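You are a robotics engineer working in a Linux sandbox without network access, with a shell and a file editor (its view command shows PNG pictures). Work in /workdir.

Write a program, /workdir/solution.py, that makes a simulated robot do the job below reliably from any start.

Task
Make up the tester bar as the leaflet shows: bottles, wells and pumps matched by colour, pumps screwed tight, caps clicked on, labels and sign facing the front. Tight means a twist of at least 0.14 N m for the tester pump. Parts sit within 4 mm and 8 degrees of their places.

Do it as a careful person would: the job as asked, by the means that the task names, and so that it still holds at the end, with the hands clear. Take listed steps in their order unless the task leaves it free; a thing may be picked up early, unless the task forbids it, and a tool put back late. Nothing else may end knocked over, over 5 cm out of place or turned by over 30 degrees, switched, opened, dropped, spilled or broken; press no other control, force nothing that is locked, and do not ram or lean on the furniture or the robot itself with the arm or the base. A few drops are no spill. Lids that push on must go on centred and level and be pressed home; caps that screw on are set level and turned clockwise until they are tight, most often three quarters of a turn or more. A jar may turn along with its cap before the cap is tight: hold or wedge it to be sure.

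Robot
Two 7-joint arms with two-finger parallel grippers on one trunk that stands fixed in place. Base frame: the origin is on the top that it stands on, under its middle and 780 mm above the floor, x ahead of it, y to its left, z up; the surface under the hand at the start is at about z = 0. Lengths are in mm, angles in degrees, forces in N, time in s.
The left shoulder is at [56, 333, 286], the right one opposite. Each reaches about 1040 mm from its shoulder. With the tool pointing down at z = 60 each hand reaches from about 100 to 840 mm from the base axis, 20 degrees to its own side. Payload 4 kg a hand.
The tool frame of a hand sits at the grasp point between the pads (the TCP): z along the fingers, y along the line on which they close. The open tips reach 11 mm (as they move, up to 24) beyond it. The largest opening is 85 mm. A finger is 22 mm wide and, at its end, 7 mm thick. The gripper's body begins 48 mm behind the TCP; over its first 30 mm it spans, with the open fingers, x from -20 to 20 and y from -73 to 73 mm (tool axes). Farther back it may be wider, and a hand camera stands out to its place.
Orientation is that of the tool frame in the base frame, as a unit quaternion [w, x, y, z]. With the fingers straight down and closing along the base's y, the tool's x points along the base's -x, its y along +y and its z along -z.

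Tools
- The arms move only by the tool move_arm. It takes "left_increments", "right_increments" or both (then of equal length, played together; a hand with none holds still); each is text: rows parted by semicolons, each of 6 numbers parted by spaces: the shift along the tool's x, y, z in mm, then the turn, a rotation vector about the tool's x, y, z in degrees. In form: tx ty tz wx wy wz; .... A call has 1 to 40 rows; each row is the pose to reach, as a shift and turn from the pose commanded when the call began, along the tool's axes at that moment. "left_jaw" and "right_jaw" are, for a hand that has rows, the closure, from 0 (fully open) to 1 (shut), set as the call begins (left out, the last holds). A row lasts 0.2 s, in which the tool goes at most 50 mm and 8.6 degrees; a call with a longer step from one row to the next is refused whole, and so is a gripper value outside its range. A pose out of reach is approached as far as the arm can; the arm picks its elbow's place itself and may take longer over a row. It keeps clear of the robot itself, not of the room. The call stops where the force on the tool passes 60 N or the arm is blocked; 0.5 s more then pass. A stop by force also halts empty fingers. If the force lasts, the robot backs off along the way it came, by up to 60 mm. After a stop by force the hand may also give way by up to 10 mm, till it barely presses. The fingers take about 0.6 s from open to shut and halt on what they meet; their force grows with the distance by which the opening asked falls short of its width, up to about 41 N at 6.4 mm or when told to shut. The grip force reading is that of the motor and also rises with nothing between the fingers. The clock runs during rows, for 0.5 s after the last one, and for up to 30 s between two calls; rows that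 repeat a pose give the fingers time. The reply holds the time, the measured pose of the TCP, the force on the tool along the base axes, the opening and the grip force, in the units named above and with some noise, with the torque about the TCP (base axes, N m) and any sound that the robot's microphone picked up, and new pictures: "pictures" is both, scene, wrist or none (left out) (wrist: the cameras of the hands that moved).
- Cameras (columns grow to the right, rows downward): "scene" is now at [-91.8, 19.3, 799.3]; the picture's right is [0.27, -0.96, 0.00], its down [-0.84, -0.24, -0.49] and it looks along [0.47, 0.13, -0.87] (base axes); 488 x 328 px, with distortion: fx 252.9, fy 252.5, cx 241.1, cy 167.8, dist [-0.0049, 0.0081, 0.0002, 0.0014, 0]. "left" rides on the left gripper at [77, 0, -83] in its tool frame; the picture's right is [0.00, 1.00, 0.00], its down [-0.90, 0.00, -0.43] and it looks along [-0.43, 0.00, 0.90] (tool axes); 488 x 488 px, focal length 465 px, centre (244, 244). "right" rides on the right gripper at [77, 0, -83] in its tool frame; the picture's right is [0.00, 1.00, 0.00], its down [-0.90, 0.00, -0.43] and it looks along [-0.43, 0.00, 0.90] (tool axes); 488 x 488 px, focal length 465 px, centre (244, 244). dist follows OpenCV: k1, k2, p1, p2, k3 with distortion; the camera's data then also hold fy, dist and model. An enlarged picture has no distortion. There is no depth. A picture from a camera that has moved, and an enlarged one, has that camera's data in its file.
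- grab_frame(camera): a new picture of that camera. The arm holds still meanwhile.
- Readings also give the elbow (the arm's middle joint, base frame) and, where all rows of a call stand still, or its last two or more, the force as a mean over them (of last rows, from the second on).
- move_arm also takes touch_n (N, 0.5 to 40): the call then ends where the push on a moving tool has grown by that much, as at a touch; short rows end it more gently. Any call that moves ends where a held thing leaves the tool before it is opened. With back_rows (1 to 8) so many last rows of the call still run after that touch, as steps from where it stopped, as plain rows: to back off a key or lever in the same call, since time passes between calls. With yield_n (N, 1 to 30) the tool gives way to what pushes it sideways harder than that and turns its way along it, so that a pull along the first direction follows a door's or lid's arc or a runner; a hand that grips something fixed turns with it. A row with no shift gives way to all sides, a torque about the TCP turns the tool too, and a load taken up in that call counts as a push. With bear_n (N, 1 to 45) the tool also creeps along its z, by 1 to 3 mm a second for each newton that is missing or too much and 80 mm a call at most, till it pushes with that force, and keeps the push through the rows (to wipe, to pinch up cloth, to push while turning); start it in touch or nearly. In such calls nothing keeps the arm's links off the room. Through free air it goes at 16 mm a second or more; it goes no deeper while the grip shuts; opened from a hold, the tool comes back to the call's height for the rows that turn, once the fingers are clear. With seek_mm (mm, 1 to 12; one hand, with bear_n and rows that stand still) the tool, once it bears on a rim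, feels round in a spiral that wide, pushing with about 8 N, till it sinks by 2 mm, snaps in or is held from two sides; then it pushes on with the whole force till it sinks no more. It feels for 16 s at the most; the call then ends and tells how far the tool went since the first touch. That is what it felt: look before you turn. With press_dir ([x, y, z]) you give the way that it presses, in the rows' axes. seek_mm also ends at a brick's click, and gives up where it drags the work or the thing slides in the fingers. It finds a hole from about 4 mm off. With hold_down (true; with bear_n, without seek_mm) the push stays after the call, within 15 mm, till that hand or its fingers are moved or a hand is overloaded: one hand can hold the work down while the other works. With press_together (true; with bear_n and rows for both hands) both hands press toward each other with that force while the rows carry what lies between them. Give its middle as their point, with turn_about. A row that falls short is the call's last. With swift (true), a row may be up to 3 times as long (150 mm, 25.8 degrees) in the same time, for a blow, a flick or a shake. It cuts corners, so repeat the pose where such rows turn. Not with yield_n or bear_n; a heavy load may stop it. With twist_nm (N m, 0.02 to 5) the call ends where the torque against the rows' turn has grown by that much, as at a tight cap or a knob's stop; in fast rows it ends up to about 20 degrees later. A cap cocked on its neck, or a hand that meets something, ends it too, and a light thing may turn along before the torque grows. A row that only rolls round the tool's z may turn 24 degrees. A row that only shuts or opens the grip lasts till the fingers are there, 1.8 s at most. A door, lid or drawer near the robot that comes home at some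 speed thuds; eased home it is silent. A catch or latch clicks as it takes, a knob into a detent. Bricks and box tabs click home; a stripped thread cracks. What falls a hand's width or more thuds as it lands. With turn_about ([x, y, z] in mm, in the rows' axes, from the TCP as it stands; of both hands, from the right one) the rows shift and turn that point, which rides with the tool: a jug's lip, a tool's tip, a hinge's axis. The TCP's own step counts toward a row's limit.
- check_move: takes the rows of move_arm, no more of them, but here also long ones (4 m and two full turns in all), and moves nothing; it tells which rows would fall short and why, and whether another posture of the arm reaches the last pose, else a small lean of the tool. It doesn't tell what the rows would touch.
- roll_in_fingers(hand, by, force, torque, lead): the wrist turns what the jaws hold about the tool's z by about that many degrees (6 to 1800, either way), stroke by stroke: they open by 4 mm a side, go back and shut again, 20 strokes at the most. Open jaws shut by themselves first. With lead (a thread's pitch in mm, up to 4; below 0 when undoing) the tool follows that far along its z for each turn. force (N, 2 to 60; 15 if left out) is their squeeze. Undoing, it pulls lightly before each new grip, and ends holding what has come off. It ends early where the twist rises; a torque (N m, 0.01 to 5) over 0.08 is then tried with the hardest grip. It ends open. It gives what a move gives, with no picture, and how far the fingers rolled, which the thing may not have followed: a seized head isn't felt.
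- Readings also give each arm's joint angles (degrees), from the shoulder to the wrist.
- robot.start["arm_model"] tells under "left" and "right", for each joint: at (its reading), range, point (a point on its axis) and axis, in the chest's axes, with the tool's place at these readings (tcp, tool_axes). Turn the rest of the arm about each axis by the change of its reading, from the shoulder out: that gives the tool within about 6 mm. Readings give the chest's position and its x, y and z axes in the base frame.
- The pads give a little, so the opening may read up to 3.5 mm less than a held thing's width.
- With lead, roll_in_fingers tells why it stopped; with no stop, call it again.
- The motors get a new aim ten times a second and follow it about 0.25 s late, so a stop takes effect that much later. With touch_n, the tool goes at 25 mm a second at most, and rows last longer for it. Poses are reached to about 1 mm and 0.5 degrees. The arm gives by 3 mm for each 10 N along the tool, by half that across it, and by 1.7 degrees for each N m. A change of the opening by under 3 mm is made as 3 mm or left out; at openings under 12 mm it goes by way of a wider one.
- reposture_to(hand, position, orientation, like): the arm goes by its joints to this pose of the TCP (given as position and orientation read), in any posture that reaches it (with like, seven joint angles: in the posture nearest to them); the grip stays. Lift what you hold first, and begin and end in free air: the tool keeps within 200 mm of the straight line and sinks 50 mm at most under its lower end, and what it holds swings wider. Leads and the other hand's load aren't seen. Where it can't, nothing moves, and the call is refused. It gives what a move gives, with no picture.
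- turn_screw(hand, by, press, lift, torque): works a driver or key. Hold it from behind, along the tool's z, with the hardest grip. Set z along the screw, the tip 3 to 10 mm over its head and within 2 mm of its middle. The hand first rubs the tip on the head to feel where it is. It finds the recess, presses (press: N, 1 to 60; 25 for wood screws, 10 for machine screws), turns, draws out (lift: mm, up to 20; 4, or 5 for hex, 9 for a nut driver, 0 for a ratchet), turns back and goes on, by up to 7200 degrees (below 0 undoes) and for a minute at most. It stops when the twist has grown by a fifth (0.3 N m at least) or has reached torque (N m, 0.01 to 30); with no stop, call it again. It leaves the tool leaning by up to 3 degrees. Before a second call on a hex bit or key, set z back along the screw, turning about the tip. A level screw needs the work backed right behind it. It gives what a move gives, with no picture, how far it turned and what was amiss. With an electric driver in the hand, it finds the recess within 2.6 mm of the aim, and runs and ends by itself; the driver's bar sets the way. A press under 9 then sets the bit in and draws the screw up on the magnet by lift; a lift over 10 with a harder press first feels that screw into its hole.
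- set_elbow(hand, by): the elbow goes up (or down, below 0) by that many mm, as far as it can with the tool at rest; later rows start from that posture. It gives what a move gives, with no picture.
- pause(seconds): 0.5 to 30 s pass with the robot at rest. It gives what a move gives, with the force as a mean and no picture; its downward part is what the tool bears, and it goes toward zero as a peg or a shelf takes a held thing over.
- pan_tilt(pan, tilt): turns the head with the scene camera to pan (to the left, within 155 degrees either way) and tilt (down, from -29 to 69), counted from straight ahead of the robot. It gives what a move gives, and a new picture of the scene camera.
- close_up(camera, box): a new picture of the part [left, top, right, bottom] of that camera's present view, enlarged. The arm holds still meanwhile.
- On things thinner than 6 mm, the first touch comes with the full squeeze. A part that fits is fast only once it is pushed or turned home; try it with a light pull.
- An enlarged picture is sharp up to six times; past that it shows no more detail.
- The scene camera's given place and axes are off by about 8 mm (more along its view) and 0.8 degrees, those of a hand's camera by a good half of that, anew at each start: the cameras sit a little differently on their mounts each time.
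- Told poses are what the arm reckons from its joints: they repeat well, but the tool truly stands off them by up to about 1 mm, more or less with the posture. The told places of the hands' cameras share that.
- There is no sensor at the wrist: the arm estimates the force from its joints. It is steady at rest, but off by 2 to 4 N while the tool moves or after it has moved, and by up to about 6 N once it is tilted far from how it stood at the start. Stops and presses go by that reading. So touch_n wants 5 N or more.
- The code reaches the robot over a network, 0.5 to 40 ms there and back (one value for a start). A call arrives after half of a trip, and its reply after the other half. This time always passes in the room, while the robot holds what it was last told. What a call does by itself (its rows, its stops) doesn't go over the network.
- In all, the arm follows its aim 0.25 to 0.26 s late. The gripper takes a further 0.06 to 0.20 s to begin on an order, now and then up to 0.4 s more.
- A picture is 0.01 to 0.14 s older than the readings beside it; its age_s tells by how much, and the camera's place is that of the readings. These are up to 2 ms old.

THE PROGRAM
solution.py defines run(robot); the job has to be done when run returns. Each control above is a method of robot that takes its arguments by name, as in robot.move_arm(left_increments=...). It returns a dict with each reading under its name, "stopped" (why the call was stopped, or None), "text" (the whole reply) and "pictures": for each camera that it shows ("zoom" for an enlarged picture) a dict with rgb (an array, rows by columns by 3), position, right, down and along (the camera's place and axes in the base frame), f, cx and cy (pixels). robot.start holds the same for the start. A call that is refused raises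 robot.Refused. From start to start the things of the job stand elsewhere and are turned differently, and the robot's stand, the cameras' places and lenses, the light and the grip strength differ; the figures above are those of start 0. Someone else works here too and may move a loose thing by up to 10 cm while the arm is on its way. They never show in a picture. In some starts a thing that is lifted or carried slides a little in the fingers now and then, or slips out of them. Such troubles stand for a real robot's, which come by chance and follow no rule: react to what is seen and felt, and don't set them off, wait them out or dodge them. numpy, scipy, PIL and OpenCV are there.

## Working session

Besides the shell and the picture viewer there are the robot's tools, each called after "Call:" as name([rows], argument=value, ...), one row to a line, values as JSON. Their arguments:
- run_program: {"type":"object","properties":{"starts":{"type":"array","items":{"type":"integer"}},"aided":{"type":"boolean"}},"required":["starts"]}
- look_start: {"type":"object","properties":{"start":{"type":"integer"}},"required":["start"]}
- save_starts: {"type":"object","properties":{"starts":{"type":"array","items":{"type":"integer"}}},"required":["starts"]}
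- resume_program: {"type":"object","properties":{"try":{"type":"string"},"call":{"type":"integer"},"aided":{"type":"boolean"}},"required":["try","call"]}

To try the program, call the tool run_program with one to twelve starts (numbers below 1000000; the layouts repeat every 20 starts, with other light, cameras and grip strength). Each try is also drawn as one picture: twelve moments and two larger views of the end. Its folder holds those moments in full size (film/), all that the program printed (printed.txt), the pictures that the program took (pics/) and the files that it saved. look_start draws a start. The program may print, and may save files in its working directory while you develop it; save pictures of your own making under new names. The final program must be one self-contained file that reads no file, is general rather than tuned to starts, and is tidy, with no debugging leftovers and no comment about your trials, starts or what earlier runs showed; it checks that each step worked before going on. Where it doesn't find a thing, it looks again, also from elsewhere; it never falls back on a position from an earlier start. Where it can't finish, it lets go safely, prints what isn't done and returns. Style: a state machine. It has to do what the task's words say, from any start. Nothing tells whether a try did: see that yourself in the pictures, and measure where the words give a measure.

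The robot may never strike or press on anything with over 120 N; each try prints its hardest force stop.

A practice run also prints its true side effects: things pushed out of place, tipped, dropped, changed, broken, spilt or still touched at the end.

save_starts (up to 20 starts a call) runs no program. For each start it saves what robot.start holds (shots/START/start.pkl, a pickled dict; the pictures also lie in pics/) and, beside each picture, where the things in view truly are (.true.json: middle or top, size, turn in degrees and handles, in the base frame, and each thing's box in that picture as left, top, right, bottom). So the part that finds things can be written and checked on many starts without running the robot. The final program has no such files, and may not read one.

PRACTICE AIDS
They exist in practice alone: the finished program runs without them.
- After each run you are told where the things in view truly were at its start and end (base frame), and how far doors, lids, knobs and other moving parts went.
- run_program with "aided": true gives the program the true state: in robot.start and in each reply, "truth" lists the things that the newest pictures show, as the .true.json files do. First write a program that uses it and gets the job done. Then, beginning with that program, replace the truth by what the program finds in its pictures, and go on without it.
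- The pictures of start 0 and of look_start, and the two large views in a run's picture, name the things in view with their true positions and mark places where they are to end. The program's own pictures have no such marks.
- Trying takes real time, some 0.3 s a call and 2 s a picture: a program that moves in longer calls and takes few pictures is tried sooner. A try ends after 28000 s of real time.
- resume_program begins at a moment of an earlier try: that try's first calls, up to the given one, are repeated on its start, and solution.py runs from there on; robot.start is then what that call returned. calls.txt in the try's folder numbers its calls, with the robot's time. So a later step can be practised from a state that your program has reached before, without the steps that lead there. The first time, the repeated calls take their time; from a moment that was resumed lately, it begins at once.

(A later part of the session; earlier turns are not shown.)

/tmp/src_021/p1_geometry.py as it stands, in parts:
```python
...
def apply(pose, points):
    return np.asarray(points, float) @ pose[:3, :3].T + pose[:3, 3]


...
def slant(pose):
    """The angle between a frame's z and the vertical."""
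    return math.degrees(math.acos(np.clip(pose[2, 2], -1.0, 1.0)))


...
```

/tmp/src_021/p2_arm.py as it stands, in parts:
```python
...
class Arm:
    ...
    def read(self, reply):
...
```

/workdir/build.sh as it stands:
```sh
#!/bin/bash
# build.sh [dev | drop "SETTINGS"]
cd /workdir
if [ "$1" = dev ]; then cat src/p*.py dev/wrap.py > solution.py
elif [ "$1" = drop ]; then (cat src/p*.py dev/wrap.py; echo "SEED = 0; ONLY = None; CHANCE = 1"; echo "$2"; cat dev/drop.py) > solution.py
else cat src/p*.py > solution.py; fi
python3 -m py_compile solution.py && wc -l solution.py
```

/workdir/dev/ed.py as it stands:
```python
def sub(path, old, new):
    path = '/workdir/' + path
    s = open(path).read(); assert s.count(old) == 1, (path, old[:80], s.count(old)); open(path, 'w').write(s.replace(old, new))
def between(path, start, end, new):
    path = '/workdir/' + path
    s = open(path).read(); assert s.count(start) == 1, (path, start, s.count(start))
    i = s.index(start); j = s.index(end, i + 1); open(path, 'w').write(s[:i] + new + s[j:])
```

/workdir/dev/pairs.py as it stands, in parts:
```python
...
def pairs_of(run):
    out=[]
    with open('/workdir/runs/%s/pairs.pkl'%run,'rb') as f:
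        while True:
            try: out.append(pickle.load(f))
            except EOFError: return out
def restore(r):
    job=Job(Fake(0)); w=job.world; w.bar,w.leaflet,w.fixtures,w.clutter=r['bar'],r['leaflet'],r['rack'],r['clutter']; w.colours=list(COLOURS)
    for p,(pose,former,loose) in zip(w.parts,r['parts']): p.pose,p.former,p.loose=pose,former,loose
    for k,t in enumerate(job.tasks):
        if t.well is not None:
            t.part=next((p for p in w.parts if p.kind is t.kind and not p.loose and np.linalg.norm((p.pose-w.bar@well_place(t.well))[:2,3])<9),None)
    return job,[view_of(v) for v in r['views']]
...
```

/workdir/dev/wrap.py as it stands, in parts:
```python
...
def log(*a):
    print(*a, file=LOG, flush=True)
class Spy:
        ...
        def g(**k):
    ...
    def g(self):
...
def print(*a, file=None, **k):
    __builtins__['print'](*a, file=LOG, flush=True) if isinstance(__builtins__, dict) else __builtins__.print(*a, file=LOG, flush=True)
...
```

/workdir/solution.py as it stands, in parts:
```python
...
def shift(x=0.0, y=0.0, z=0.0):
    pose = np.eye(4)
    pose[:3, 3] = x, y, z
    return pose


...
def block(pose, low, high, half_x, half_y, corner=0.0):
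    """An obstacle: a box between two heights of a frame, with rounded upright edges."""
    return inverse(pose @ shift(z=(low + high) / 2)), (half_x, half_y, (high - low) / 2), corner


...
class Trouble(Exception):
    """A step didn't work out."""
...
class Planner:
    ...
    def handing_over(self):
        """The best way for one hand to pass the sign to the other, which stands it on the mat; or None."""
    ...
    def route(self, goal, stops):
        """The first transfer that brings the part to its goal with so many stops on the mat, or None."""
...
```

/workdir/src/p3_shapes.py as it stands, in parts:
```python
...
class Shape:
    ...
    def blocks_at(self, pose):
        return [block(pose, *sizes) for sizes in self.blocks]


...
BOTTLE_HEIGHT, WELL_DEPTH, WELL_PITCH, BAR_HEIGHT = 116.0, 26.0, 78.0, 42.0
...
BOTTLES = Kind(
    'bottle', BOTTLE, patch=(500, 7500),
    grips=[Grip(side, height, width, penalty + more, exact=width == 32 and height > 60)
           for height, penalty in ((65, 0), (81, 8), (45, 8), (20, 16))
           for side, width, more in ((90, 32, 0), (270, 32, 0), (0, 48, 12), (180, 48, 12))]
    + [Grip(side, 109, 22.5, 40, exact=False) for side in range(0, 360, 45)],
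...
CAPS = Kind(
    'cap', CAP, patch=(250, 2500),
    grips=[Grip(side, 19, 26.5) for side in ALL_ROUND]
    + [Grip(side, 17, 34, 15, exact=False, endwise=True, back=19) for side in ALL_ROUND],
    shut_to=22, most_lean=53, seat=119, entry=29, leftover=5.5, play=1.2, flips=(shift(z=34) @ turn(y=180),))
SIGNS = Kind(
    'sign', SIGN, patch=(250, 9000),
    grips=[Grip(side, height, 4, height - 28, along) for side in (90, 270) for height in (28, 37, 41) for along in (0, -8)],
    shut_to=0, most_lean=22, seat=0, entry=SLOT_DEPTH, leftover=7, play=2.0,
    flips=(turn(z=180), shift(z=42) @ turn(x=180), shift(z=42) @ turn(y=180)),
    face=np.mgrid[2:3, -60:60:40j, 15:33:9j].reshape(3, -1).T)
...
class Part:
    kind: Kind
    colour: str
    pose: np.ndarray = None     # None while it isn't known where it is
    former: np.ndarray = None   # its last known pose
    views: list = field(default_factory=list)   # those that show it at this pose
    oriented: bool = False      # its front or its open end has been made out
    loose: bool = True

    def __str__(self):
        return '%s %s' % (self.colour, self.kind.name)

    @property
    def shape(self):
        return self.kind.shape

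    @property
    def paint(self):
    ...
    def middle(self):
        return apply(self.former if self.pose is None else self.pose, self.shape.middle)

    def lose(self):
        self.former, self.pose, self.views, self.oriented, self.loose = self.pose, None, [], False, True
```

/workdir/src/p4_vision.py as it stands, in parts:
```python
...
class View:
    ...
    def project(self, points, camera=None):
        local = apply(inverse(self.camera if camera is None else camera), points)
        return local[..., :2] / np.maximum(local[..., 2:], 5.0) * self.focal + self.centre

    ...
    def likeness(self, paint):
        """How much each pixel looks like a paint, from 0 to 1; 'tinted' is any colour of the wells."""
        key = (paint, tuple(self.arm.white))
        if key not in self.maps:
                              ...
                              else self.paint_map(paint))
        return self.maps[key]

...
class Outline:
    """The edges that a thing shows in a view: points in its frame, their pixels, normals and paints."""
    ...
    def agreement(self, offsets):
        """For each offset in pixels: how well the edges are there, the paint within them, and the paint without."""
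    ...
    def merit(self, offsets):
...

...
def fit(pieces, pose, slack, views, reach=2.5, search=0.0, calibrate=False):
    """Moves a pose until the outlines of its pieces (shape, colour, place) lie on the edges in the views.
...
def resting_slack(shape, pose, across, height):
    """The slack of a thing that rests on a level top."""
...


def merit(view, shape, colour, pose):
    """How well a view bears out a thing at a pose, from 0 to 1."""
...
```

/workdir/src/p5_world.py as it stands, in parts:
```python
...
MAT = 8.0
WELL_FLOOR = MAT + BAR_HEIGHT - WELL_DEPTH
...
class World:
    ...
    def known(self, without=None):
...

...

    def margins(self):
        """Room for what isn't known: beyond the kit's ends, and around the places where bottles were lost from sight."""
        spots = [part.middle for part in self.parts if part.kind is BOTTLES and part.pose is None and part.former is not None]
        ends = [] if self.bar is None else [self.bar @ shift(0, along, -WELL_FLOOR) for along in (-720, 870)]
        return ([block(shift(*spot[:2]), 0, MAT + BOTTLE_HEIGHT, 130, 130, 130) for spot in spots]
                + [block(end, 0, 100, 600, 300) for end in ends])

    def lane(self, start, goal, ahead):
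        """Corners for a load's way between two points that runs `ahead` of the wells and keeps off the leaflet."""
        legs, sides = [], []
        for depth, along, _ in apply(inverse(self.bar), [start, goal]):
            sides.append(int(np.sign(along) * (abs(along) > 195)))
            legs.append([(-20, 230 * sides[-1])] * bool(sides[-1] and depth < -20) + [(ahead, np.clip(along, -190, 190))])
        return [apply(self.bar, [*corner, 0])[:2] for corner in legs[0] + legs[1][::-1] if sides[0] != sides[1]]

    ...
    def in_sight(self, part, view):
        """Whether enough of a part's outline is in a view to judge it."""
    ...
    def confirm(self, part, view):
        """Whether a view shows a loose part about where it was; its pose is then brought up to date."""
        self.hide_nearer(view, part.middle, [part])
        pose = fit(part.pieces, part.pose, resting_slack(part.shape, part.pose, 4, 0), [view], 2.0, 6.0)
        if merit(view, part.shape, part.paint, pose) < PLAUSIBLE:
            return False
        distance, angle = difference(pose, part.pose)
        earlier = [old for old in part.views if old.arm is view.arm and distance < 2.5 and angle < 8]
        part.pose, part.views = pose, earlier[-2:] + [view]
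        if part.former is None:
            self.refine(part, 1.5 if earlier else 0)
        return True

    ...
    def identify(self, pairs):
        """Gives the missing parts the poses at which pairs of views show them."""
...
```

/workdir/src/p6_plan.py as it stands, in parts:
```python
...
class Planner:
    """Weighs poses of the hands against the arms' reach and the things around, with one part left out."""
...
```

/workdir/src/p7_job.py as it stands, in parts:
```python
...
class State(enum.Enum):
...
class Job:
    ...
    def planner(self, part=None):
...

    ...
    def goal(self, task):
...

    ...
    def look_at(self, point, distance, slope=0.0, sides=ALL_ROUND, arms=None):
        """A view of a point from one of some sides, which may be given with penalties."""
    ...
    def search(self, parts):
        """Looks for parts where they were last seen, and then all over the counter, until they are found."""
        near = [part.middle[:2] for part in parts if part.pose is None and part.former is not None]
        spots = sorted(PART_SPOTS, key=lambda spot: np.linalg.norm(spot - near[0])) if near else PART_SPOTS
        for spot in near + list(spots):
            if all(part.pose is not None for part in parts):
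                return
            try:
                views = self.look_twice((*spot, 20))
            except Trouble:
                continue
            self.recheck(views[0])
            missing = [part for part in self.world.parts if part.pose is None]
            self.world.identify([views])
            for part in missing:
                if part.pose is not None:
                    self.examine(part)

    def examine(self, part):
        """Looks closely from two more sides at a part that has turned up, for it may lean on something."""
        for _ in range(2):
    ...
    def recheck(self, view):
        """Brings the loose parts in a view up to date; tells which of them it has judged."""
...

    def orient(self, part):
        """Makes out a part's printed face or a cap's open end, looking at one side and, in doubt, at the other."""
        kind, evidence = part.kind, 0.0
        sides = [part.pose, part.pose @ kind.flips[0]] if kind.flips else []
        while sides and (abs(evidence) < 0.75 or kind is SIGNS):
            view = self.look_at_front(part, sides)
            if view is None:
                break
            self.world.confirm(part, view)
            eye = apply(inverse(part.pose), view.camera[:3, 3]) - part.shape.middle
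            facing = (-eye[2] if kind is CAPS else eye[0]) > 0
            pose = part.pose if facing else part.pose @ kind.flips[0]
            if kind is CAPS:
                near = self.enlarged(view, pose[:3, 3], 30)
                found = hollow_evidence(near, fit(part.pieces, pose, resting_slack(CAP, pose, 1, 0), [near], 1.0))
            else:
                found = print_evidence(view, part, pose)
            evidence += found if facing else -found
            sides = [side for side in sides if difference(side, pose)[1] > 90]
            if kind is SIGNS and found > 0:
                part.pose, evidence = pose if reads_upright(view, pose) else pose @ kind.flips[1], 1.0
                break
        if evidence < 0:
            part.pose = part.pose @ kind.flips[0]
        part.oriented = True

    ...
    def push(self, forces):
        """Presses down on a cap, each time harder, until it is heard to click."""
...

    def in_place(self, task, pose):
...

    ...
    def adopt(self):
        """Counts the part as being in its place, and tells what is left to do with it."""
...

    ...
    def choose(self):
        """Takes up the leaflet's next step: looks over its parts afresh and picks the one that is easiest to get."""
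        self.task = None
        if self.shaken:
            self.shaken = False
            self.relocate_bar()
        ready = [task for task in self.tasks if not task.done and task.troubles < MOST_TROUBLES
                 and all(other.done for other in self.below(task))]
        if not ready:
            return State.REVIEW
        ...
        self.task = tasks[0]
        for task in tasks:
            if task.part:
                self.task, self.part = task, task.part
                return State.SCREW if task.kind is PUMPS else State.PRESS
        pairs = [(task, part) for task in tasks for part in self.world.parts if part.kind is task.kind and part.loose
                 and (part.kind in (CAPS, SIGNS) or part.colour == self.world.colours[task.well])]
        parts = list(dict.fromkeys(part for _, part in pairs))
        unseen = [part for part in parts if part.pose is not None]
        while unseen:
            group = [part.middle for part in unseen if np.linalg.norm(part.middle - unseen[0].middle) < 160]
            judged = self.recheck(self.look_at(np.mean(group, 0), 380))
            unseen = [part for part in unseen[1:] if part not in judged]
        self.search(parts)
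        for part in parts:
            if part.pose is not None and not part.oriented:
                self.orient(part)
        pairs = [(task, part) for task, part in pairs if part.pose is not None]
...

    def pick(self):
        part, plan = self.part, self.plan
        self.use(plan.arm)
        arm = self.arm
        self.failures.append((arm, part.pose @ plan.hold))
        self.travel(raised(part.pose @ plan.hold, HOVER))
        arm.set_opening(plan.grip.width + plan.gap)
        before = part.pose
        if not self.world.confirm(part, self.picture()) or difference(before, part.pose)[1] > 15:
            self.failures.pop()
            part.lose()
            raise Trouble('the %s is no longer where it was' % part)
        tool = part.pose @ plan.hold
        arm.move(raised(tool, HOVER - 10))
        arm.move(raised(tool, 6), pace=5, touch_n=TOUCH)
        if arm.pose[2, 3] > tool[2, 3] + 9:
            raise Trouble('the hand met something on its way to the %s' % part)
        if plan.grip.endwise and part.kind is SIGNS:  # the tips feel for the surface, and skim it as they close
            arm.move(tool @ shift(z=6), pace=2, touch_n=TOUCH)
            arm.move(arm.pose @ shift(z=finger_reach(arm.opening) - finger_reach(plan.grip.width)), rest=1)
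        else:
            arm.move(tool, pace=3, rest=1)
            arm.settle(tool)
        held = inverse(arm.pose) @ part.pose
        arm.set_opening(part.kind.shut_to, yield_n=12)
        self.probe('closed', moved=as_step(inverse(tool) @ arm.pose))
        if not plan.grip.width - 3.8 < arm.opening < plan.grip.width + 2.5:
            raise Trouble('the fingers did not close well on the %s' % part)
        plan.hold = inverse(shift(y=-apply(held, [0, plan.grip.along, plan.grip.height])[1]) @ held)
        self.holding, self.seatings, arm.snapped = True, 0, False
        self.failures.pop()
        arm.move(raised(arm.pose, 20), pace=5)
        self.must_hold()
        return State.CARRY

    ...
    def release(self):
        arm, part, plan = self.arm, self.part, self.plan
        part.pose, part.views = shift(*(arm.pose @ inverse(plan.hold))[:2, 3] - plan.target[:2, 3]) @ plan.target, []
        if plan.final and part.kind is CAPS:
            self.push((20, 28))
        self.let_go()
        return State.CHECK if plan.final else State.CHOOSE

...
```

```bash
cd /workdir && cat > /tmp/t4.py <<'EOF'
exec(open('/workdir/dev/pairs.py').read())
for run in sys.argv[1:]:
  for r in pairs_of(run)[:int(14)]:
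    job,views=restore(r); w=job.world; t0=time.time()
    for i in r['missing']: w.parts[i].pose=None
    w.identify([views]); out=[]
    for i in r['missing']:
        p=w.parts[i]; nm={'bottle':'tester bottle','pump':'tester pump','cap':'dust cap','sign':'tester sign'}[p.kind.name]
        ts=[t for t in r['truth'] if t['name']==nm and all(np.linalg.norm(np.array(t['centre'][:2])-q.middle[:2])>9 for q in w.known(p) if q.kind is p.kind)]
        out.append('%s %s %s'%(p,None if p.pose is None else '%s sl%.0f m%.2f'%(apply(p.pose,[0,0,dict(bottle=58,pump=-19.2,cap=17,sign=21)[p.kind.name]]),slant(p.pose),np.mean([merit(v,p.shape,p.paint,p.pose) for v in p.views])),[(t['centre'],t['tilt']) for t in ts]))
    print(run,r['n'],'%.0fs'%(time.time()-t0),' | '.join(out))
EOF
python3 /tmp/t4.py 021_start8 021_start16 | cut -c1-230
```

```text
021_start8 138 3s yellow bottle [288.6 439.8  59.9] sl31 m0.67 [([289.0, 439.0, 58.0], 32)]
021_start8 148 0s yellow bottle None [([289.0, 439.0, 58.0], 32)]
021_start8 159 3s yellow bottle None [([289.0, 439.0, 58.0], 32)]
021_start8 170 2s yellow bottle None [([289.0, 439.0, 58.0], 32)] | red sign [194.  574.5  29. ] sl0 m0.68 [([195.0, 575.0, 29.0], 0)]
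021_start8 189 1s yellow bottle None [([289.0, 439.0, 58.0], 32)]
021_start8 202 2s yellow bottle None [([289.0, 439.0, 58.0], 32)]
021_start8 212 2s yellow bottle None [([289.0, 439.0, 58.0], 32)]
021_start8 221 0s yellow bottle None [([289.0, 439.0, 58.0], 32)]
021_start8 290 0s yellow bottle None [([289.0, 439.0, 58.0], 32)] | blue cap None [([167.0, -168.0, 25.0], 0)]
021_start8 299 1s yellow bottle None [([289.0, 439.0, 58.0], 32)] | blue cap None [([167.0, -168.0, 25.0], 0)]
021_start8 372 0s yellow bottle None [([289.0, 439.0, 58.0], 32)] | blue cap None [([167.0, -168.0, 25.0], 0)]
021_start8 382 1s yellow bottle None [([289.0, 439.0, 58.0], 32)] | blue cap [ 167.6 -168.8   25. ] sl0 m0.70 [([167.0, -168.0, 25.0], 0)]
021_start8 404 2s yellow bottle [289.3 438.8  56.3] sl31 m0.61 [([289.0, 439.0, 58.0], 32)]
021_start8 414 0s yellow bottle None [([289.0, 439.0, 58.0], 32)]
021_start16 134 1s yellow bottle [318.6 437.   23.9] sl90 m0.60 [([317.0, 440.0, 20.0], 90)]
021_start16 252 5s orange pump [222.9 194.1  45. ] sl99 m0.61 [([221.0, 195.0, 49.0], 104)]
021_start16 327 4s red sign [261.4 354.3  50.4] sl87 m0.81 [([260.0, 354.0, 52.0], 90)]
021_start16 362 5s red sign [261.3 354.   50.7] sl88 m0.81 [([260.0, 354.0, 52.0], 90)]
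```

```bash
cd /workdir && cat > /tmp/t5.py <<'EOF'
exec(open('/workdir/dev/pairs.py').read())
ims=[]
for r in pairs_of('021_start8'):
    if r['n'] not in (170,290): continue
    job,views=restore(r); w=job.world; p=w.parts[r['missing'][-1]]; p.pose=p.former; v=views[0]
    print(w.in_sight(p,v), p.middle)
    pose=fit(p.pieces,p.pose,resting_slack(p.shape,p.pose,4,0),[v],2.0,6.0); print(pose[:3,3],merit(v,p.shape,p.paint,pose), Outline(v,p.shape,p.paint,pose).agreement(np.zeros((1,2))))
    ims.append(np.hstack([np.clip(v.rgb[:,:,::-1]*1.2,0,255), np.dstack([v.likeness(p.paint)*255]*3)]))
    cv2.circle(ims[-1],tuple(v.project(p.middle).astype(int)),40,(255,0,255))
cv2.imwrite('/tmp/m.jpg',cv2.resize(np.hstack(ims),None,fx=.75,fy=.75))
EOF
python3 /tmp/t5.py
```

```text
True [193.4 575.8  29.3]
[190.8 577.6   8.4] 0.41850878480980935 (array([0.8]), array([0.7], dtype=float32), array([0.], dtype=float32))
False [ 167.  -169.4   58. ]Traceback (most recent call last):
  File "/tmp/t5.py", line 7, in <module>
    pose=fit(p.pieces,p.pose,resting_slack(p.shape,p.pose,4,0),[v],2.0,6.0); print(pose[:3,3],merit(v,p.shape,p.paint,pose), Outline(v,p.shape,p.paint,pose).agreement(np.zeros((1,2))))
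                                                                                                                             ~~~~~~~~~~~~~~~~~~~~~~~~~~~~~~~~~~~~~~~~~^^^^^^^^^^^^^^^^^
  File "sol", line 717, in agreement
  File "sol", line 556, in sample
ValueError: cannot reshape array of size 0 into shape (0,newaxis,2)
```

View /tmp/m.jpg

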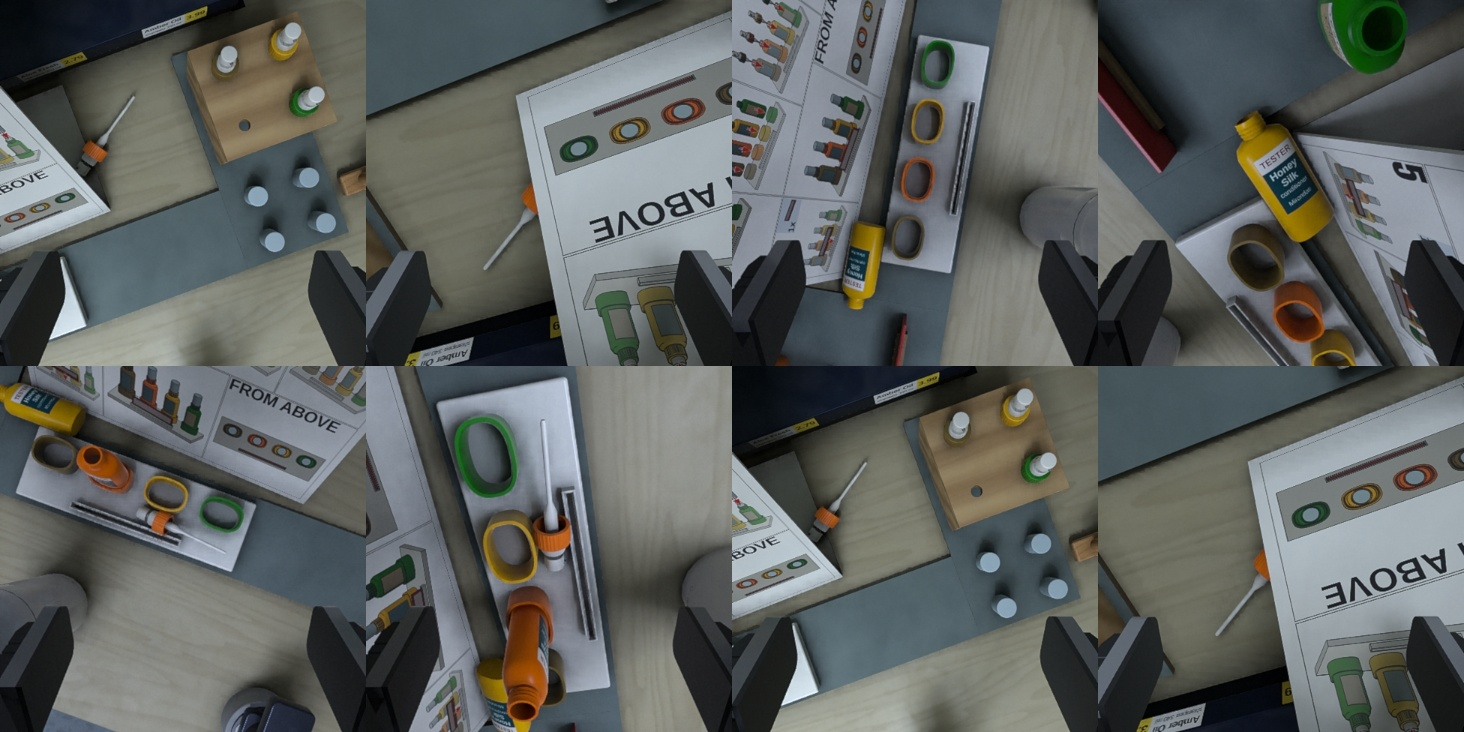

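```bash
cd /workdir && cat > /tmp/e3.py <<'EOF'
exec(open('/workdir/dev/ed.py').read())
P='src/p5_world.py'
sub(P,'''        pose = fit(part.pieces, part.pose, resting_slack(part.shape, part.pose, 4, 0), [view], 2.0, 6.0)
        if merit''','''        pose = max((fit(part.pieces, part.pose, resting_slack(part.shape, part.pose, 4, 0), [view], 2.0, search)
                    for search in (6.0, 0.0)), key=lambda guess: merit(view, part.shape, part.paint, guess))
        if merit''')
between(P,'''    def margins(self):''','''    def lane(self''','''    def margins(self):
        """Room for what isn't known: beyond the kit's ends, and where parts were lost from sight, most of all bottles."""
        ends = [] if self.bar is None else [self.bar @ shift(0, along, -WELL_FLOOR) for along in (-720, 870)]
        blocks = [block(end, 0, 100, 600, 300) for end in ends]
        for part in self.parts:
            if part.pose is None and part.former is not None:
                blocks += ([block(shift(*part.middle[:2]), 0, MAT + BOTTLE_HEIGHT, 130, 130, 130)] if part.kind is BOTTLES
                           else part.shape.blocks_at(part.former))
        return blocks

''')
P='src/p3_shapes.py'
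sub(P,'''    loose: bool = True
''','''    loose: bool = True
    searches: int = 0           # that were in vain since it was lost
''')
sub(P,'''        self.former, self.pose, self.views, self.oriented, self.loose = self.pose, None, [], False, True
''','''        self.former, self.pose, self.views = self.pose, None, []
        self.oriented, self.loose, self.searches = False, True, 0
''')
P='src/p7_job.py'
sub(P,'''                if part.pose is not None:
                    self.examine(part)
''','''                if part.pose is not None:
                    self.examine(part)
        for part in parts:
            part.searches += part.pose is None
''')
between(P,'''        unseen = [part for part in parts if part.pose is not None]
        while unseen:''','''    def pick(self):''','''        self.look_over(parts)
        pairs = [(task, part) for task, part in pairs if part.pose is not None]
        for task, part in pairs:
            if self.in_place(task, part.pose):
                self.task, self.part = task, part
                return self.adopt()
        pairs = [(task, part) for task, part in pairs if part.kind is not CAPS or task is tasks[0]]
        best = self.easiest([(task, part) for task, part in pairs if part.former is not None]) or self.easiest(pairs)
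        if best is None:
            for task in tasks:
                task.troubles += 2
            raise Trouble('no %s can be got for its place' % self.task.kind.name)
        self.plan, self.task, self.part = best
        return State.PICK

''')
sub(P,'''        """Takes up the leaflet's next step: looks over its parts afresh and picks the one that is easiest to get."""''',
'''        """Takes up the leaflet's next step and picks a part for it: one that has strayed, or the easiest to get."""''')
sub(P,'''    def orient(self, part):''','''    def look_over(self, parts):
        """Looks afresh at the loose parts of a step, seeks those that have gone, and makes out how each is turned."""
        unseen = [part for part in parts if part.pose is not None]
        while unseen:
            group = [part.middle for part in unseen if np.linalg.norm(part.middle - unseen[0].middle) < 160]
            judged = self.recheck(self.look_at(np.mean(group, 0), 380))
            unseen = [part for part in unseen[1:] if part not in judged]
        at_hand = any(part.pose is not None for part in parts)
        self.search([part for part in parts if not (part.searches and at_hand)])
        for part in parts:
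            if part.pose is not None and not part.oriented:
                self.orient(part)

    def easiest(self, pairs):
        """Of some (task, part), the one with the best plan: (plan, task, part), or None."""
        options = []
        for stops in range(3):
            plans = [(self.planner(part).route(self.goal(task), stops), task, part) for task, part in pairs]
            options += [option for option in plans if option[0]]
            if any(plan.cost < 50 * (stops + 1) for plan, _, _ in options):
                break
        if not options:
            options = [(self.planner(part).handing_over(), task, part) for task, part in pairs if part.kind is SIGNS]
        return min((option for option in options if option[0]), key=lambda option: option[0].cost, default=None)

    def orient(self, part):''')
sub(P,'''        self.holding, self.seatings, arm.snapped = True, 0, False
        self.failures.pop()
''','''        self.holding, self.seatings, arm.snapped = True, 0, False
''')
sub(P,'''        if plan.final and part.kind is CAPS:
            self.push((20, 28))
''','''        self.failures.pop()
        if plan.final and part.kind is CAPS:
            self.push((20, 28))
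''')
EOF
python3 /tmp/e3.py && ./build.sh drop "ONLY=[('bottle',1),('bottle',2),('pump',1),('pump',2)]; DROPS={'bottle':2,'pump':2}; SEED=1; CHANCE=1" && cat >> solution.py <<'EOF'
EOF
```

```text
2209 solution.py
```

```bash
cd /workdir && cat >> dev/drop.py <<'EOF'
FORCE = globals().get('FORCE', {})
_picking, _release = Planner.picking, Job.release
def picking(self, pose, arm, grips, lean):
    todo = FORCE.get(self.part.kind.name)
    if todo and pose is self.part.pose and self.part.former is not None and slant(pose) > 45:
        grips = [g for g in grips if g.height == todo[0]]
    return _picking(self, pose, arm, grips, lean)
def release(self):
    todo = FORCE.get(self.part.kind.name)
    if todo and self.plan.grip.height == todo[0]: todo.pop(0)
    return _release(self)
Planner.picking, Job.release = picking, release
EOF
./build.sh drop "ONLY=[('bottle',1),('bottle',2),('pump',1),('pump',2)]; DROPS={'bottle':2,'pump':2}; SEED=1; CHANCE=1; FORCE={'pump':[-45,39],'bottle':[109,20]}"
```

```text
2221 solution.py
```

Call:
run_program(starts=[0,2,8], aided=true)

```text
start 0: the program ran to its end; ended at 1309 s after 806 calls; force stops 0; side effects: none; picture: runs/022_start0/film.png
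truly, at the start (base frame, mm): tester bottle middle [335.0, 615.0, 66.0], turned -82.0 degrees; tester bottle middle [413.0, 610.0, 66.0], turned -104.0 degrees; tester bottle middle [340.0, 525.0, 66.0], turned -70.0 degrees; tester bottle middle [415.0, 522.0, 66.0], turned -96.0 degrees; tester sign middle [245.0, 575.0, 29.0], turned -90.0 degrees; tester pump middle [440.0, -171.0, 79.0], turned -90.0 degrees; dust cap middle [217.0, -168.0, 25.0], turned 180.0 degrees; tester pump middle [370.0, -171.0, 79.0], turned -90.0 degrees; dust cap middle [217.0, -240.0, 25.0], turned 180.0 degrees; tester pump middle [440.0, -241.0, 79.0], turned -90.0 degrees; dust cap middle [281.0, -168.0, 25.0], turned 180.0 degrees; tester pump middle [370.0, -241.0, 79.0], turned -90.0 degrees; dust cap middle [281.0, -240.0, 25.0], turned 180.0 degrees; flip lid middle [655.0, 65.0, 265.0], turned to -0.0 degrees (shut 0.0, open 165.0); flip lid middle [655.0, -107.0, 270.0], turned to -0.0 degrees (shut 0.0, open 165.0); conditioner bottle middle [581.0, 158.0, 161.0], turned -89.0 degrees
truly, at the end (base frame, mm): tester bottle middle [335.0, 615.0, 66.0], turned -82.0 degrees; tester bottle middle [260.0, 309.0, 82.0], turned -93.0 degrees; tester bottle middle [260.0, 231.0, 82.0], turned -93.0 degrees; tester bottle middle [415.0, 522.0, 66.0], turned -96.0 degrees; tester sign middle [245.0, 575.0, 29.0], turned -90.0 degrees; tester pump middle [440.0, -171.0, 79.0], turned -90.0 degrees; dust cap middle [217.0, -168.0, 25.0], turned 180.0 degrees; tester pump middle [260.0, 309.0, 107.0], turned -167.0 degrees; dust cap middle [217.0, -240.0, 25.0], turned 180.0 degrees; tester pump middle [260.0, 231.0, 107.0], turned 18.0 degrees; dust cap middle [281.0,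 -168.0, 25.0], turned 180.0 degrees; tester pump middle [370.0, -241.0, 79.0], turned -90.0 degrees; dust cap middle [281.0, -240.0, 25.0], turned 180.0 degrees; hair towel middle [72.0, 878.0, 29.0], its own corners [[171.0, 935.0, 3.0], [51.0, 852.0, 5.0], [-33.0, 941.0, 3.0], [194.0, 868.0, 9.0]], 19% lying open; lab beaker middle [395.0, 725.0, 48.0], turned 180.0 degrees
truly, parts that move: flip lid turns from 0 (shut) to 165 (open) degrees: -0 at the start, -0 to -0 on the way, -0 at the end; flip lid turns from 0 (shut) to 165 (open) degrees: -0 at the start, -0 to -0 on the way, -0 at the end; flip lid turns from 0 (shut) to 165 (open) degrees: -0 at the start, -0 to -0 on the way, -0 at the end; price checker switch slides from 0 (shut) to 14 (open) mm: 0 at the start, 0 to 0 on the way, 0 at the end; flip lid turns from 0 (shut) to 165 (open) degrees: -0 at the start, -0 to -0 on the way, -0 at the end; ticket printer switch slides from 0 (shut) to 14 (open) mm: 0 at the start, 0 to 0 on the way, 0 at the end; print key slides from 0 (shut) to 4 (open) mm: -0 at the start, -0 to -0 on the way, -0 at the end

start 2: the program ran to its end; ended at 471 s after 267 calls; force stops 0; side effects: none; picture: runs/022_start2/film.png
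truly, at the start (base frame, mm): tester bottle middle [335.0, 565.0, 66.0], turned -82.0 degrees; tester bottle middle [413.0, 560.0, 66.0], turned -104.0 degrees; tester bottle middle [340.0, 475.0, 66.0], turned -70.0 degrees; tester bottle middle [415.0, 472.0, 66.0], turned -96.0 degrees; tester sign middle [245.0, 525.0, 29.0], turned -90.0 degrees; tester pump middle [440.0, -221.0, 79.0], turned -90.0 degrees; dust cap middle [220.0, -231.0, 21.0], turned 121.0 degrees; tester pump middle [370.0, -221.0, 79.0], turned -90.0 degrees; dust cap middle [234.0, -297.0, 21.0], turned -61.0 degrees; tester pump middle [440.0, -291.0, 79.0], turned -90.0 degrees; dust cap middle [281.0, -218.0, 25.0], turned 180.0 degrees; tester pump middle [370.0, -291.0, 79.0], turned -90.0 degrees; dust cap middle [281.0, -290.0, 25.0], turned 180.0 degrees; flip lid middle [655.0, -59.0, 265.0], turned to -0.0 degrees (shut 0.0, open 165.0); conditioner bottle middle [577.0, 359.0, 161.0], turned -90.0 degrees; flip lid middle [655.0, 15.0, 265.0], turned to -0.0 degrees (shut 0.0, open 165.0)
truly, at the end (base frame, mm): tester bottle middle [335.0, 565.0, 66.0], turned -82.0 degrees; tester bottle middle [325.0, 392.0, 24.0], turned 173.0 degrees; tester bottle middle [239.0, -85.0, 32.0], turned -6.0 degrees; tester bottle middle [415.0, 472.0, 66.0], turned -96.0 degrees; tester sign middle [245.0, 525.0, 29.0], turned -90.0 degrees; tester pump middle [440.0, -221.0, 79.0], turned -90.0 degrees; dust cap middle [218.0, -232.0, 21.0], turned -149.0 degrees; tester pump middle [370.0, -221.0, 79.0], turned -90.0 degrees; dust cap middle [232.0, -298.0, 21.0], turned -152.0 degrees; tester pump middle [440.0, -291.0, 79.0], turned -90.0 degrees; dust cap middle [281.0,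 -218.0, 25.0], turned 180.0 degrees; tester pump middle [370.0, -291.0, 79.0], turned -90.0 degrees; dust cap middle [281.0, -290.0, 25.0], turned 180.0 degrees; hair towel middle [72.0, 828.0, 29.0], its own corners [[171.0, 885.0, 3.0], [51.0, 802.0, 5.0], [-33.0, 891.0, 3.0], [194.0, 818.0, 9.0]], 19% lying open; lab beaker middle [395.0, 675.0, 48.0], turned 180.0 degrees; block of goods-in forms middle [265.0, -510.0, 5.0], turned -90.0 degrees
truly, parts that move: flip lid turns from 0 (shut) to 165 (open) degrees: -0 at the start, -0 to -0 on the way, -0 at the end; flip lid turns from 0 (shut) to 165 (open) degrees: -0 at the start, -0 to -0 on the way, -0 at the end; flip lid turns from 0 (shut) to 165 (open) degrees: -0 at the start, -0 to -0 on the way, -0 at the end; flip lid turns from 0 (shut) to 165 (open) degrees: -0 at the start, -0 to -0 on the way, -0 at the end; price checker switch slides from 0 (shut) to 14 (open) mm: 0 at the start, 0 to 0 on the way, 0 at the end; ticket printer switch slides from 0 (shut) to 14 (open) mm: 0 at the start, 0 to 0 on the way, 0 at the end; print key slides from 0 (shut) to 4 (open) mm: -0 at the start, -0 to -0 on the way, -0 at the end; kitchen scale tare button slides from 0 (shut) to 2 (open) mm: -0 at the start, -0 to -0 on the way, -0 at the end

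start 8: the program ran to its end; ended at 1516 s after 940 calls; force stops 0; side effects: none; picture: runs/022_start8/film.png
truly, at the start (base frame, mm): tester bottle middle [272.0, 605.0, 66.0], turned -171.0 degrees; tester bottle middle [381.0, 607.0, 66.0], turned 21.0 degrees; tester bottle middle [290.0, 525.0, 66.0], turned -70.0 degrees; tester bottle middle [365.0, 522.0, 66.0], turned -96.0 degrees; tester sign middle [195.0, 575.0, 29.0], turned -90.0 degrees; tester pump middle [390.0, -171.0, 79.0], turned -90.0 degrees; dust cap middle [167.0, -168.0, 25.0], turned 180.0 degrees; tester pump middle [320.0, -171.0, 79.0], turned -90.0 degrees; dust cap middle [167.0, -240.0, 25.0], turned 180.0 degrees; tester pump middle [390.0, -241.0, 79.0], turned -90.0 degrees; dust cap middle [231.0, -168.0, 25.0], turned 180.0 degrees; tester pump middle [320.0, -241.0, 79.0], turned -90.0 degrees; dust cap middle [246.0, -247.0, 21.0], turned -148.0 degrees; flip lid middle [605.0, 65.0, 265.0], turned to -0.0 degrees (shut 0.0, open 165.0); flip lid middle [605.0, -107.0, 270.0], turned to -0.0 degrees (shut 0.0, open 165.0); conditioner bottle middle [530.0, 142.0, 161.0], turned -90.0 degrees
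truly, at the end (base frame, mm): tester bottle middle [272.0, 605.0, 66.0], turned -171.0 degrees; tester bottle middle [262.0, 327.0, 38.0], turned 7.0 degrees; tester bottle middle [292.0, 269.0, 57.0], turned -106.0 degrees; tester bottle middle [365.0, 522.0, 66.0], turned -96.0 degrees; tester sign middle [195.0, 575.0, 29.0], turned -90.0 degrees; tester pump middle [390.0, -171.0, 79.0], turned -90.0 degrees; dust cap middle [167.0, -168.0, 25.0], turned 180.0 degrees; tester pump middle [320.0, -171.0, 79.0], turned -90.0 degrees; dust cap middle [167.0, -240.0, 25.0], turned 180.0 degrees; tester pump middle [390.0, -241.0, 79.0], turned -90.0 degrees; dust cap middle [231.0, -168.0, 25.0], turned 180.0 degrees; tester pump middle [320.0, -241.0, 79.0], turned -90.0 degrees; dust cap middle [244.0, -245.0, 21.0], turned 123.0 degrees; lab beaker middle [345.0, 725.0, 48.0], turned 180.0 degrees; hair towel middle [22.0, 878.0, 29.0], its own corners [[121.0, 935.0, 3.0], [1.0, 852.0, 5.0], [-83.0, 941.0, 3.0], [144.0, 868.0, 9.0]], 19% lying open; conditioner bottle middle [531.0, 584.0, 161.0], turned -94.0 degrees
truly, parts that move: flip lid turns from 0 (shut) to 165 (open) degrees: -0 at the start, -0 to -0 on the way, -0 at the end; flip lid turns from 0 (shut) to 165 (open) degrees: -0 at the start, -0 to -0 on the way, -0 at the end; flip lid turns from 0 (shut) to 165 (open) degrees: -0 at the start, -0 to -0 on the way, -0 at the end; price checker switch slides from 0 (shut) to 14 (open) mm: 0 at the start, 0 to 0 on the way, 0 at the end; ticket printer switch slides from 0 (shut) to 14 (open) mm: 0 at the start, 0 to 0 on the way, 0 at the end; roll cover turns from 0 (shut) to 110 (open) degrees: -0 at the start, -0 to -0 on the way, -0 at the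 end; flip lid turns from 0 (shut) to 165 (open) degrees: -0 at the start, -0 to -0 on the way, -0 at the end; flip lid turns from 0 (shut) to 165 (open) degrees: -0 at the start, -0 to -0 on the way, -0 at the end
```

```bash
cd /workdir && cat > dev/dl.sh <<'EOF'
#!/bin/bash
# drop log: dl.sh RUN
grep -E "PICK|DROP|IDENT|examined|TROUBLE|END|STOP [a-z]|Error|HAND_OVER|way " /workdir/runs/$1/log.txt | sed -E 's/ cpu=[0-9]+//; s/ t=[0-9]+//; s/ side [-0-9\/]+//; s/ +/ /g; s/move_arm //; s/\[ /[/g' | awk '{k=$0; sub(/#[0-9]+/,"",k)} k!=p{print} {p=k}' | cut -c1-${W:-150} | sed -n "${2:-1},${3:-999}p"
EOF
chmod +x dev/dl.sh; for s in 0 2; do echo == $s; dev/dl.sh 022_start$s; done; echo == 8; dev/dl.sh 022_start8 1 22
```

```text
== 0
#93 PICK left yellow bottle at [339.9 524.6 66. ] slant 0 w32.65 cost 11 lean 0/0 final well 2
 #108 way 0 160
 FORCED DROP yellow bottle foot at [341.5 524.4 30.1]
TROUBLE #111 carry dropped
 #133 IDENT yellow bottle [334.6 521.5 66. ] slant 0 m 0.73 TRUE [([335.0, 522.0, 66.0], 0)]
 #142 examined yellow bottle [334.6 521.4 66. ] slant 0 m [0.73, 0.72, 0.77, 0.72] TRUE [0.4 0.6 0. ] tilt 0
#147 PICK left yellow bottle at [334.9 521.4 66. ] slant 0 w32.65 cost 9 lean 0/0 final well 2
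 #160 way 0 160
 FORCED DROP yellow bottle foot at [325.7 518.3 51.5]
TROUBLE #163 carry dropped
 #187 IDENT yellow bottle [316.3 514.3 66. ] slant 0 m 0.71 TRUE [([316.0, 515.0, 66.0], 0)]
 #196 examined yellow bottle [316. 514.2 66. ] slant 0 m [0.71, 0.68, 0.62, 0.77] TRUE [-0. 0.8 0. ] tilt 0
#201 PICK left yellow bottle at [315.8 514.2 66. ] slant 0 w32.65 cost 5 lean 8/8 final well 2
 #214 way 0 160
#232 PICK left orange bottle at [413.2 609.2 66. ] slant 0 w32.65 cost 18 lean 37/37 final well 1
 #246 way 0 200
#271 PICK left orange pump at [369.6 -171.4 121. ] slant 1 w30.11 cost 5 lean 1/0 final well 1
 #284 way 0 280
 FORCED DROP orange pump foot at [357.2 -139.5 204.4]
TROUBLE #287 carry dropped
 #311 IDENT orange pump [317.6 -89.6 23. ] slant 90 m 0.70 TRUE [([318.0, -89.0, 23.0], 90)]
 #320 examined orange pump [286.8 -60.9 23. ] slant 90 m [0.73, 0.66, 0.79, 0.72] TRUE [0.4 0.7 0. ] tilt 90
#320 PICK left orange pump at [286.8 -60.9 23. ] slant 90 w4.55 cost 88 lean 37/37 STAGE well 1
 #334 way 55.0 130
#363 PICK left orange pump at [243.3 -11.1 23.5] slant 90 w17.39 cost 49 lean 0/0 STAGE well 1
#401 PICK left orange pump at [243.8 -10.5 23.5] slant 90 w30.11 cost 19 lean 37/53 final well 1
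 #415 way 55.0 280
#631 PICK left yellow pump at [439.4 -241.4 121. ] slant 0 w30.11 cost 6 lean 8/8 final well 2
 #644 way 55.0 279
 FORCED DROP yellow pump foot at [398.1 -169.6 213.7]
TROUBLE #647 carry dropped
 #666 IDENT yellow pump [495.5 -334.9 13.3] slant 92 m 0.69 TRUE [([497.0, -332.0, 15.0], 90)]
 #685 examined yellow pump [513.5 -295. 14.8] slant 92 m [0.6, 0.62, 0.67, 0.62] TRUE [2. 0.9 -1.4] tilt 90
#685 PICK right yellow pump at [513.5 -295. 14.8] slant 92 w4.28 cost 95 lean 13/25 STAGE well 2
 #700 way 55.0 320
#715 PICK right yellow pump at [242. -17. 23.5] slant 90 w30.11 cost 20 lean 37/53 final well 2
 #728 way 55.0 274
END calls 806 pics 80 []
== 2
#96 PICK left yellow bottle at [340.8 474.8 66. ] slant 0 w32.65 cost 7 lean 0/0 final well 2
 #109 way 0 160
 FORCED DROP yellow bottle foot at [260.7 340.7 80.2]
TROUBLE #112 carry dropped
 #113 way 0 160
 #144 IDENT yellow bottle [241.6 -84.9 34.4] slant 90 m 0.76 TRUE [([239.0, -85.0, 32.0], 90)]
 #153 examined yellow bottle [240.7 -86.2 31.8] slant 90 m [0.64, 0.77, 0.6, 0.76] TRUE [-1.7 1.2 0.2] tilt 90
#158 PICK left orange bottle at [413.6 559.8 66. ] slant 0 w32.65 cost 17 lean 8/8 final well 1
 #172 way 0 210
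 #174 STOP stopped in row 9 (left hand): the held thing left the tool; the comman heard: thud L [315.6, 476.6, 199.6] R [170.1, -710.0, 379.8]
 FORCED DROP orange bottle foot at [315.6 476.7 120.9]
TROUBLE #175 carry dropped
 #200 IDENT orange bottle [262.8 261.2 45.5] slant 165 m 0.61 TRUE [([325.0, 392.0, 24.0], 96)]
 #209 examined orange bottle [262.5 260.8 43.9] slant 165 m [0.51, 0.66, 0.23, 0.23] TRUE [62.5 131.2 -19.9] tilt 96
TROUBLE #219 choose no bottle can be got for its place
END calls 267 pics 43 ['bottle of the orange well', 'bottle of the yellow well', 'pump of the orange well', 'pump of the yellow well']
== 8
#94 PICK left yellow bottle at [289.8 525.2 66. ] slant 0 w32.81 cost 26 lean 15/15 final well 2
 FORCED DROP yellow bottle foot at [261. 285. 121.5]
TROUBLE #117 carry dropped
 #141 IDENT yellow bottle None TRUE [([291.0, 273.0, 57.0], 33)]
 #215 IDENT red sign [193.6 574.5 27.6] slant 3 m 0.78 TRUE [([195.0, 575.0, 29.0], 0)]
 #225 examined red sign [194. 574.9 29. ] slant 3 m [0.81, 0.7, 0.66, 0.67] TRUE [1. 0.1 0. ] tilt 0
 #238 IDENT yellow bottle None TRUE [([291.0, 273.0, 57.0], 33)]
#265 PICK left orange bottle at [381. 606.6 66. ] slant 0 w32.65 cost 20 lean 0/0 STAGE well 1
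 #283 way 0 240
 FORCED DROP orange bottle foot at [209.8 270.7 160.6]
TROUBLE #287 carry dropped
 #307 IDENT orange bottle None TRUE [([262.0, 327.0, 38.0], 106), ([292.0, 269.0, 57.0], 34)]
 #307 IDENT yellow bottle None TRUE [([262.0, 327.0, 38.0], 106), ([292.0, 269.0, 57.0], 34)]
 #318 IDENT orange bottle None TRUE [([262.0, 327.0, 38.0], 106), ([292.0, 269.0, 57.0], 34)]
 #318 IDENT yellow bottle None TRUE [([262.0, 327.0, 38.0], 106), ([292.0, 269.0, 57.0], 34)]
 #330 IDENT orange bottle None TRUE [([262.0, 327.0, 38.0], 106), ([292.0, 269.0, 57.0], 34)]
 #330 IDENT yellow bottle None TRUE [([262.0, 327.0, 38.0], 106), ([292.0, 269.0, 57.0], 34)]
 #340 IDENT orange bottle None TRUE [([262.0, 327.0, 38.0], 106), ([292.0, 269.0, 57.0], 34)]
 #340 IDENT yellow bottle None TRUE [([262.0, 327.0, 38.0], 106), ([292.0, 269.0, 57.0], 34)]
 #350 IDENT orange bottle None TRUE [([262.0, 327.0, 38.0], 106), ([292.0, 269.0, 57.0], 34)]
 #350 IDENT yellow bottle None TRUE [([262.0, 327.0, 38.0], 106), ([292.0, 269.0, 57.0], 34)]
 #361 IDENT orange bottle [253. 309. 29.5] slant 70 m 0.61 TRUE [([262.0, 327.0, 38.0], 106), ([292.0, 269.0, 57.0], 34)]
```

```bash
cd /workdir && cat > /tmp/t6.py <<'EOF'
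exec(open('/workdir/dev/pairs.py').read())
ims=[]
for a in sys.argv[1:]:
    run,n=a.split(':')
    r=[r for r in pairs_of(run) if r['n']==int(n)][0]
    ims.append(np.vstack([cv2.imdecode(v['png'],1)[:,:,::-1] for v in r['views']]))
cv2.imwrite('/tmp/m.jpg',cv2.resize(np.clip(np.hstack(ims)*1.2,0,255),None,fx=.8,fy=.8))
EOF
python3 /tmp/t6.py 022_start2:200 022_start8:141 022_start8:307
```

```text
[ WARN:0@0.682] global loadsave.cpp:1063 imwrite_ Unsupported depth image for selected encoder is fallbacked to CV_8U.
```

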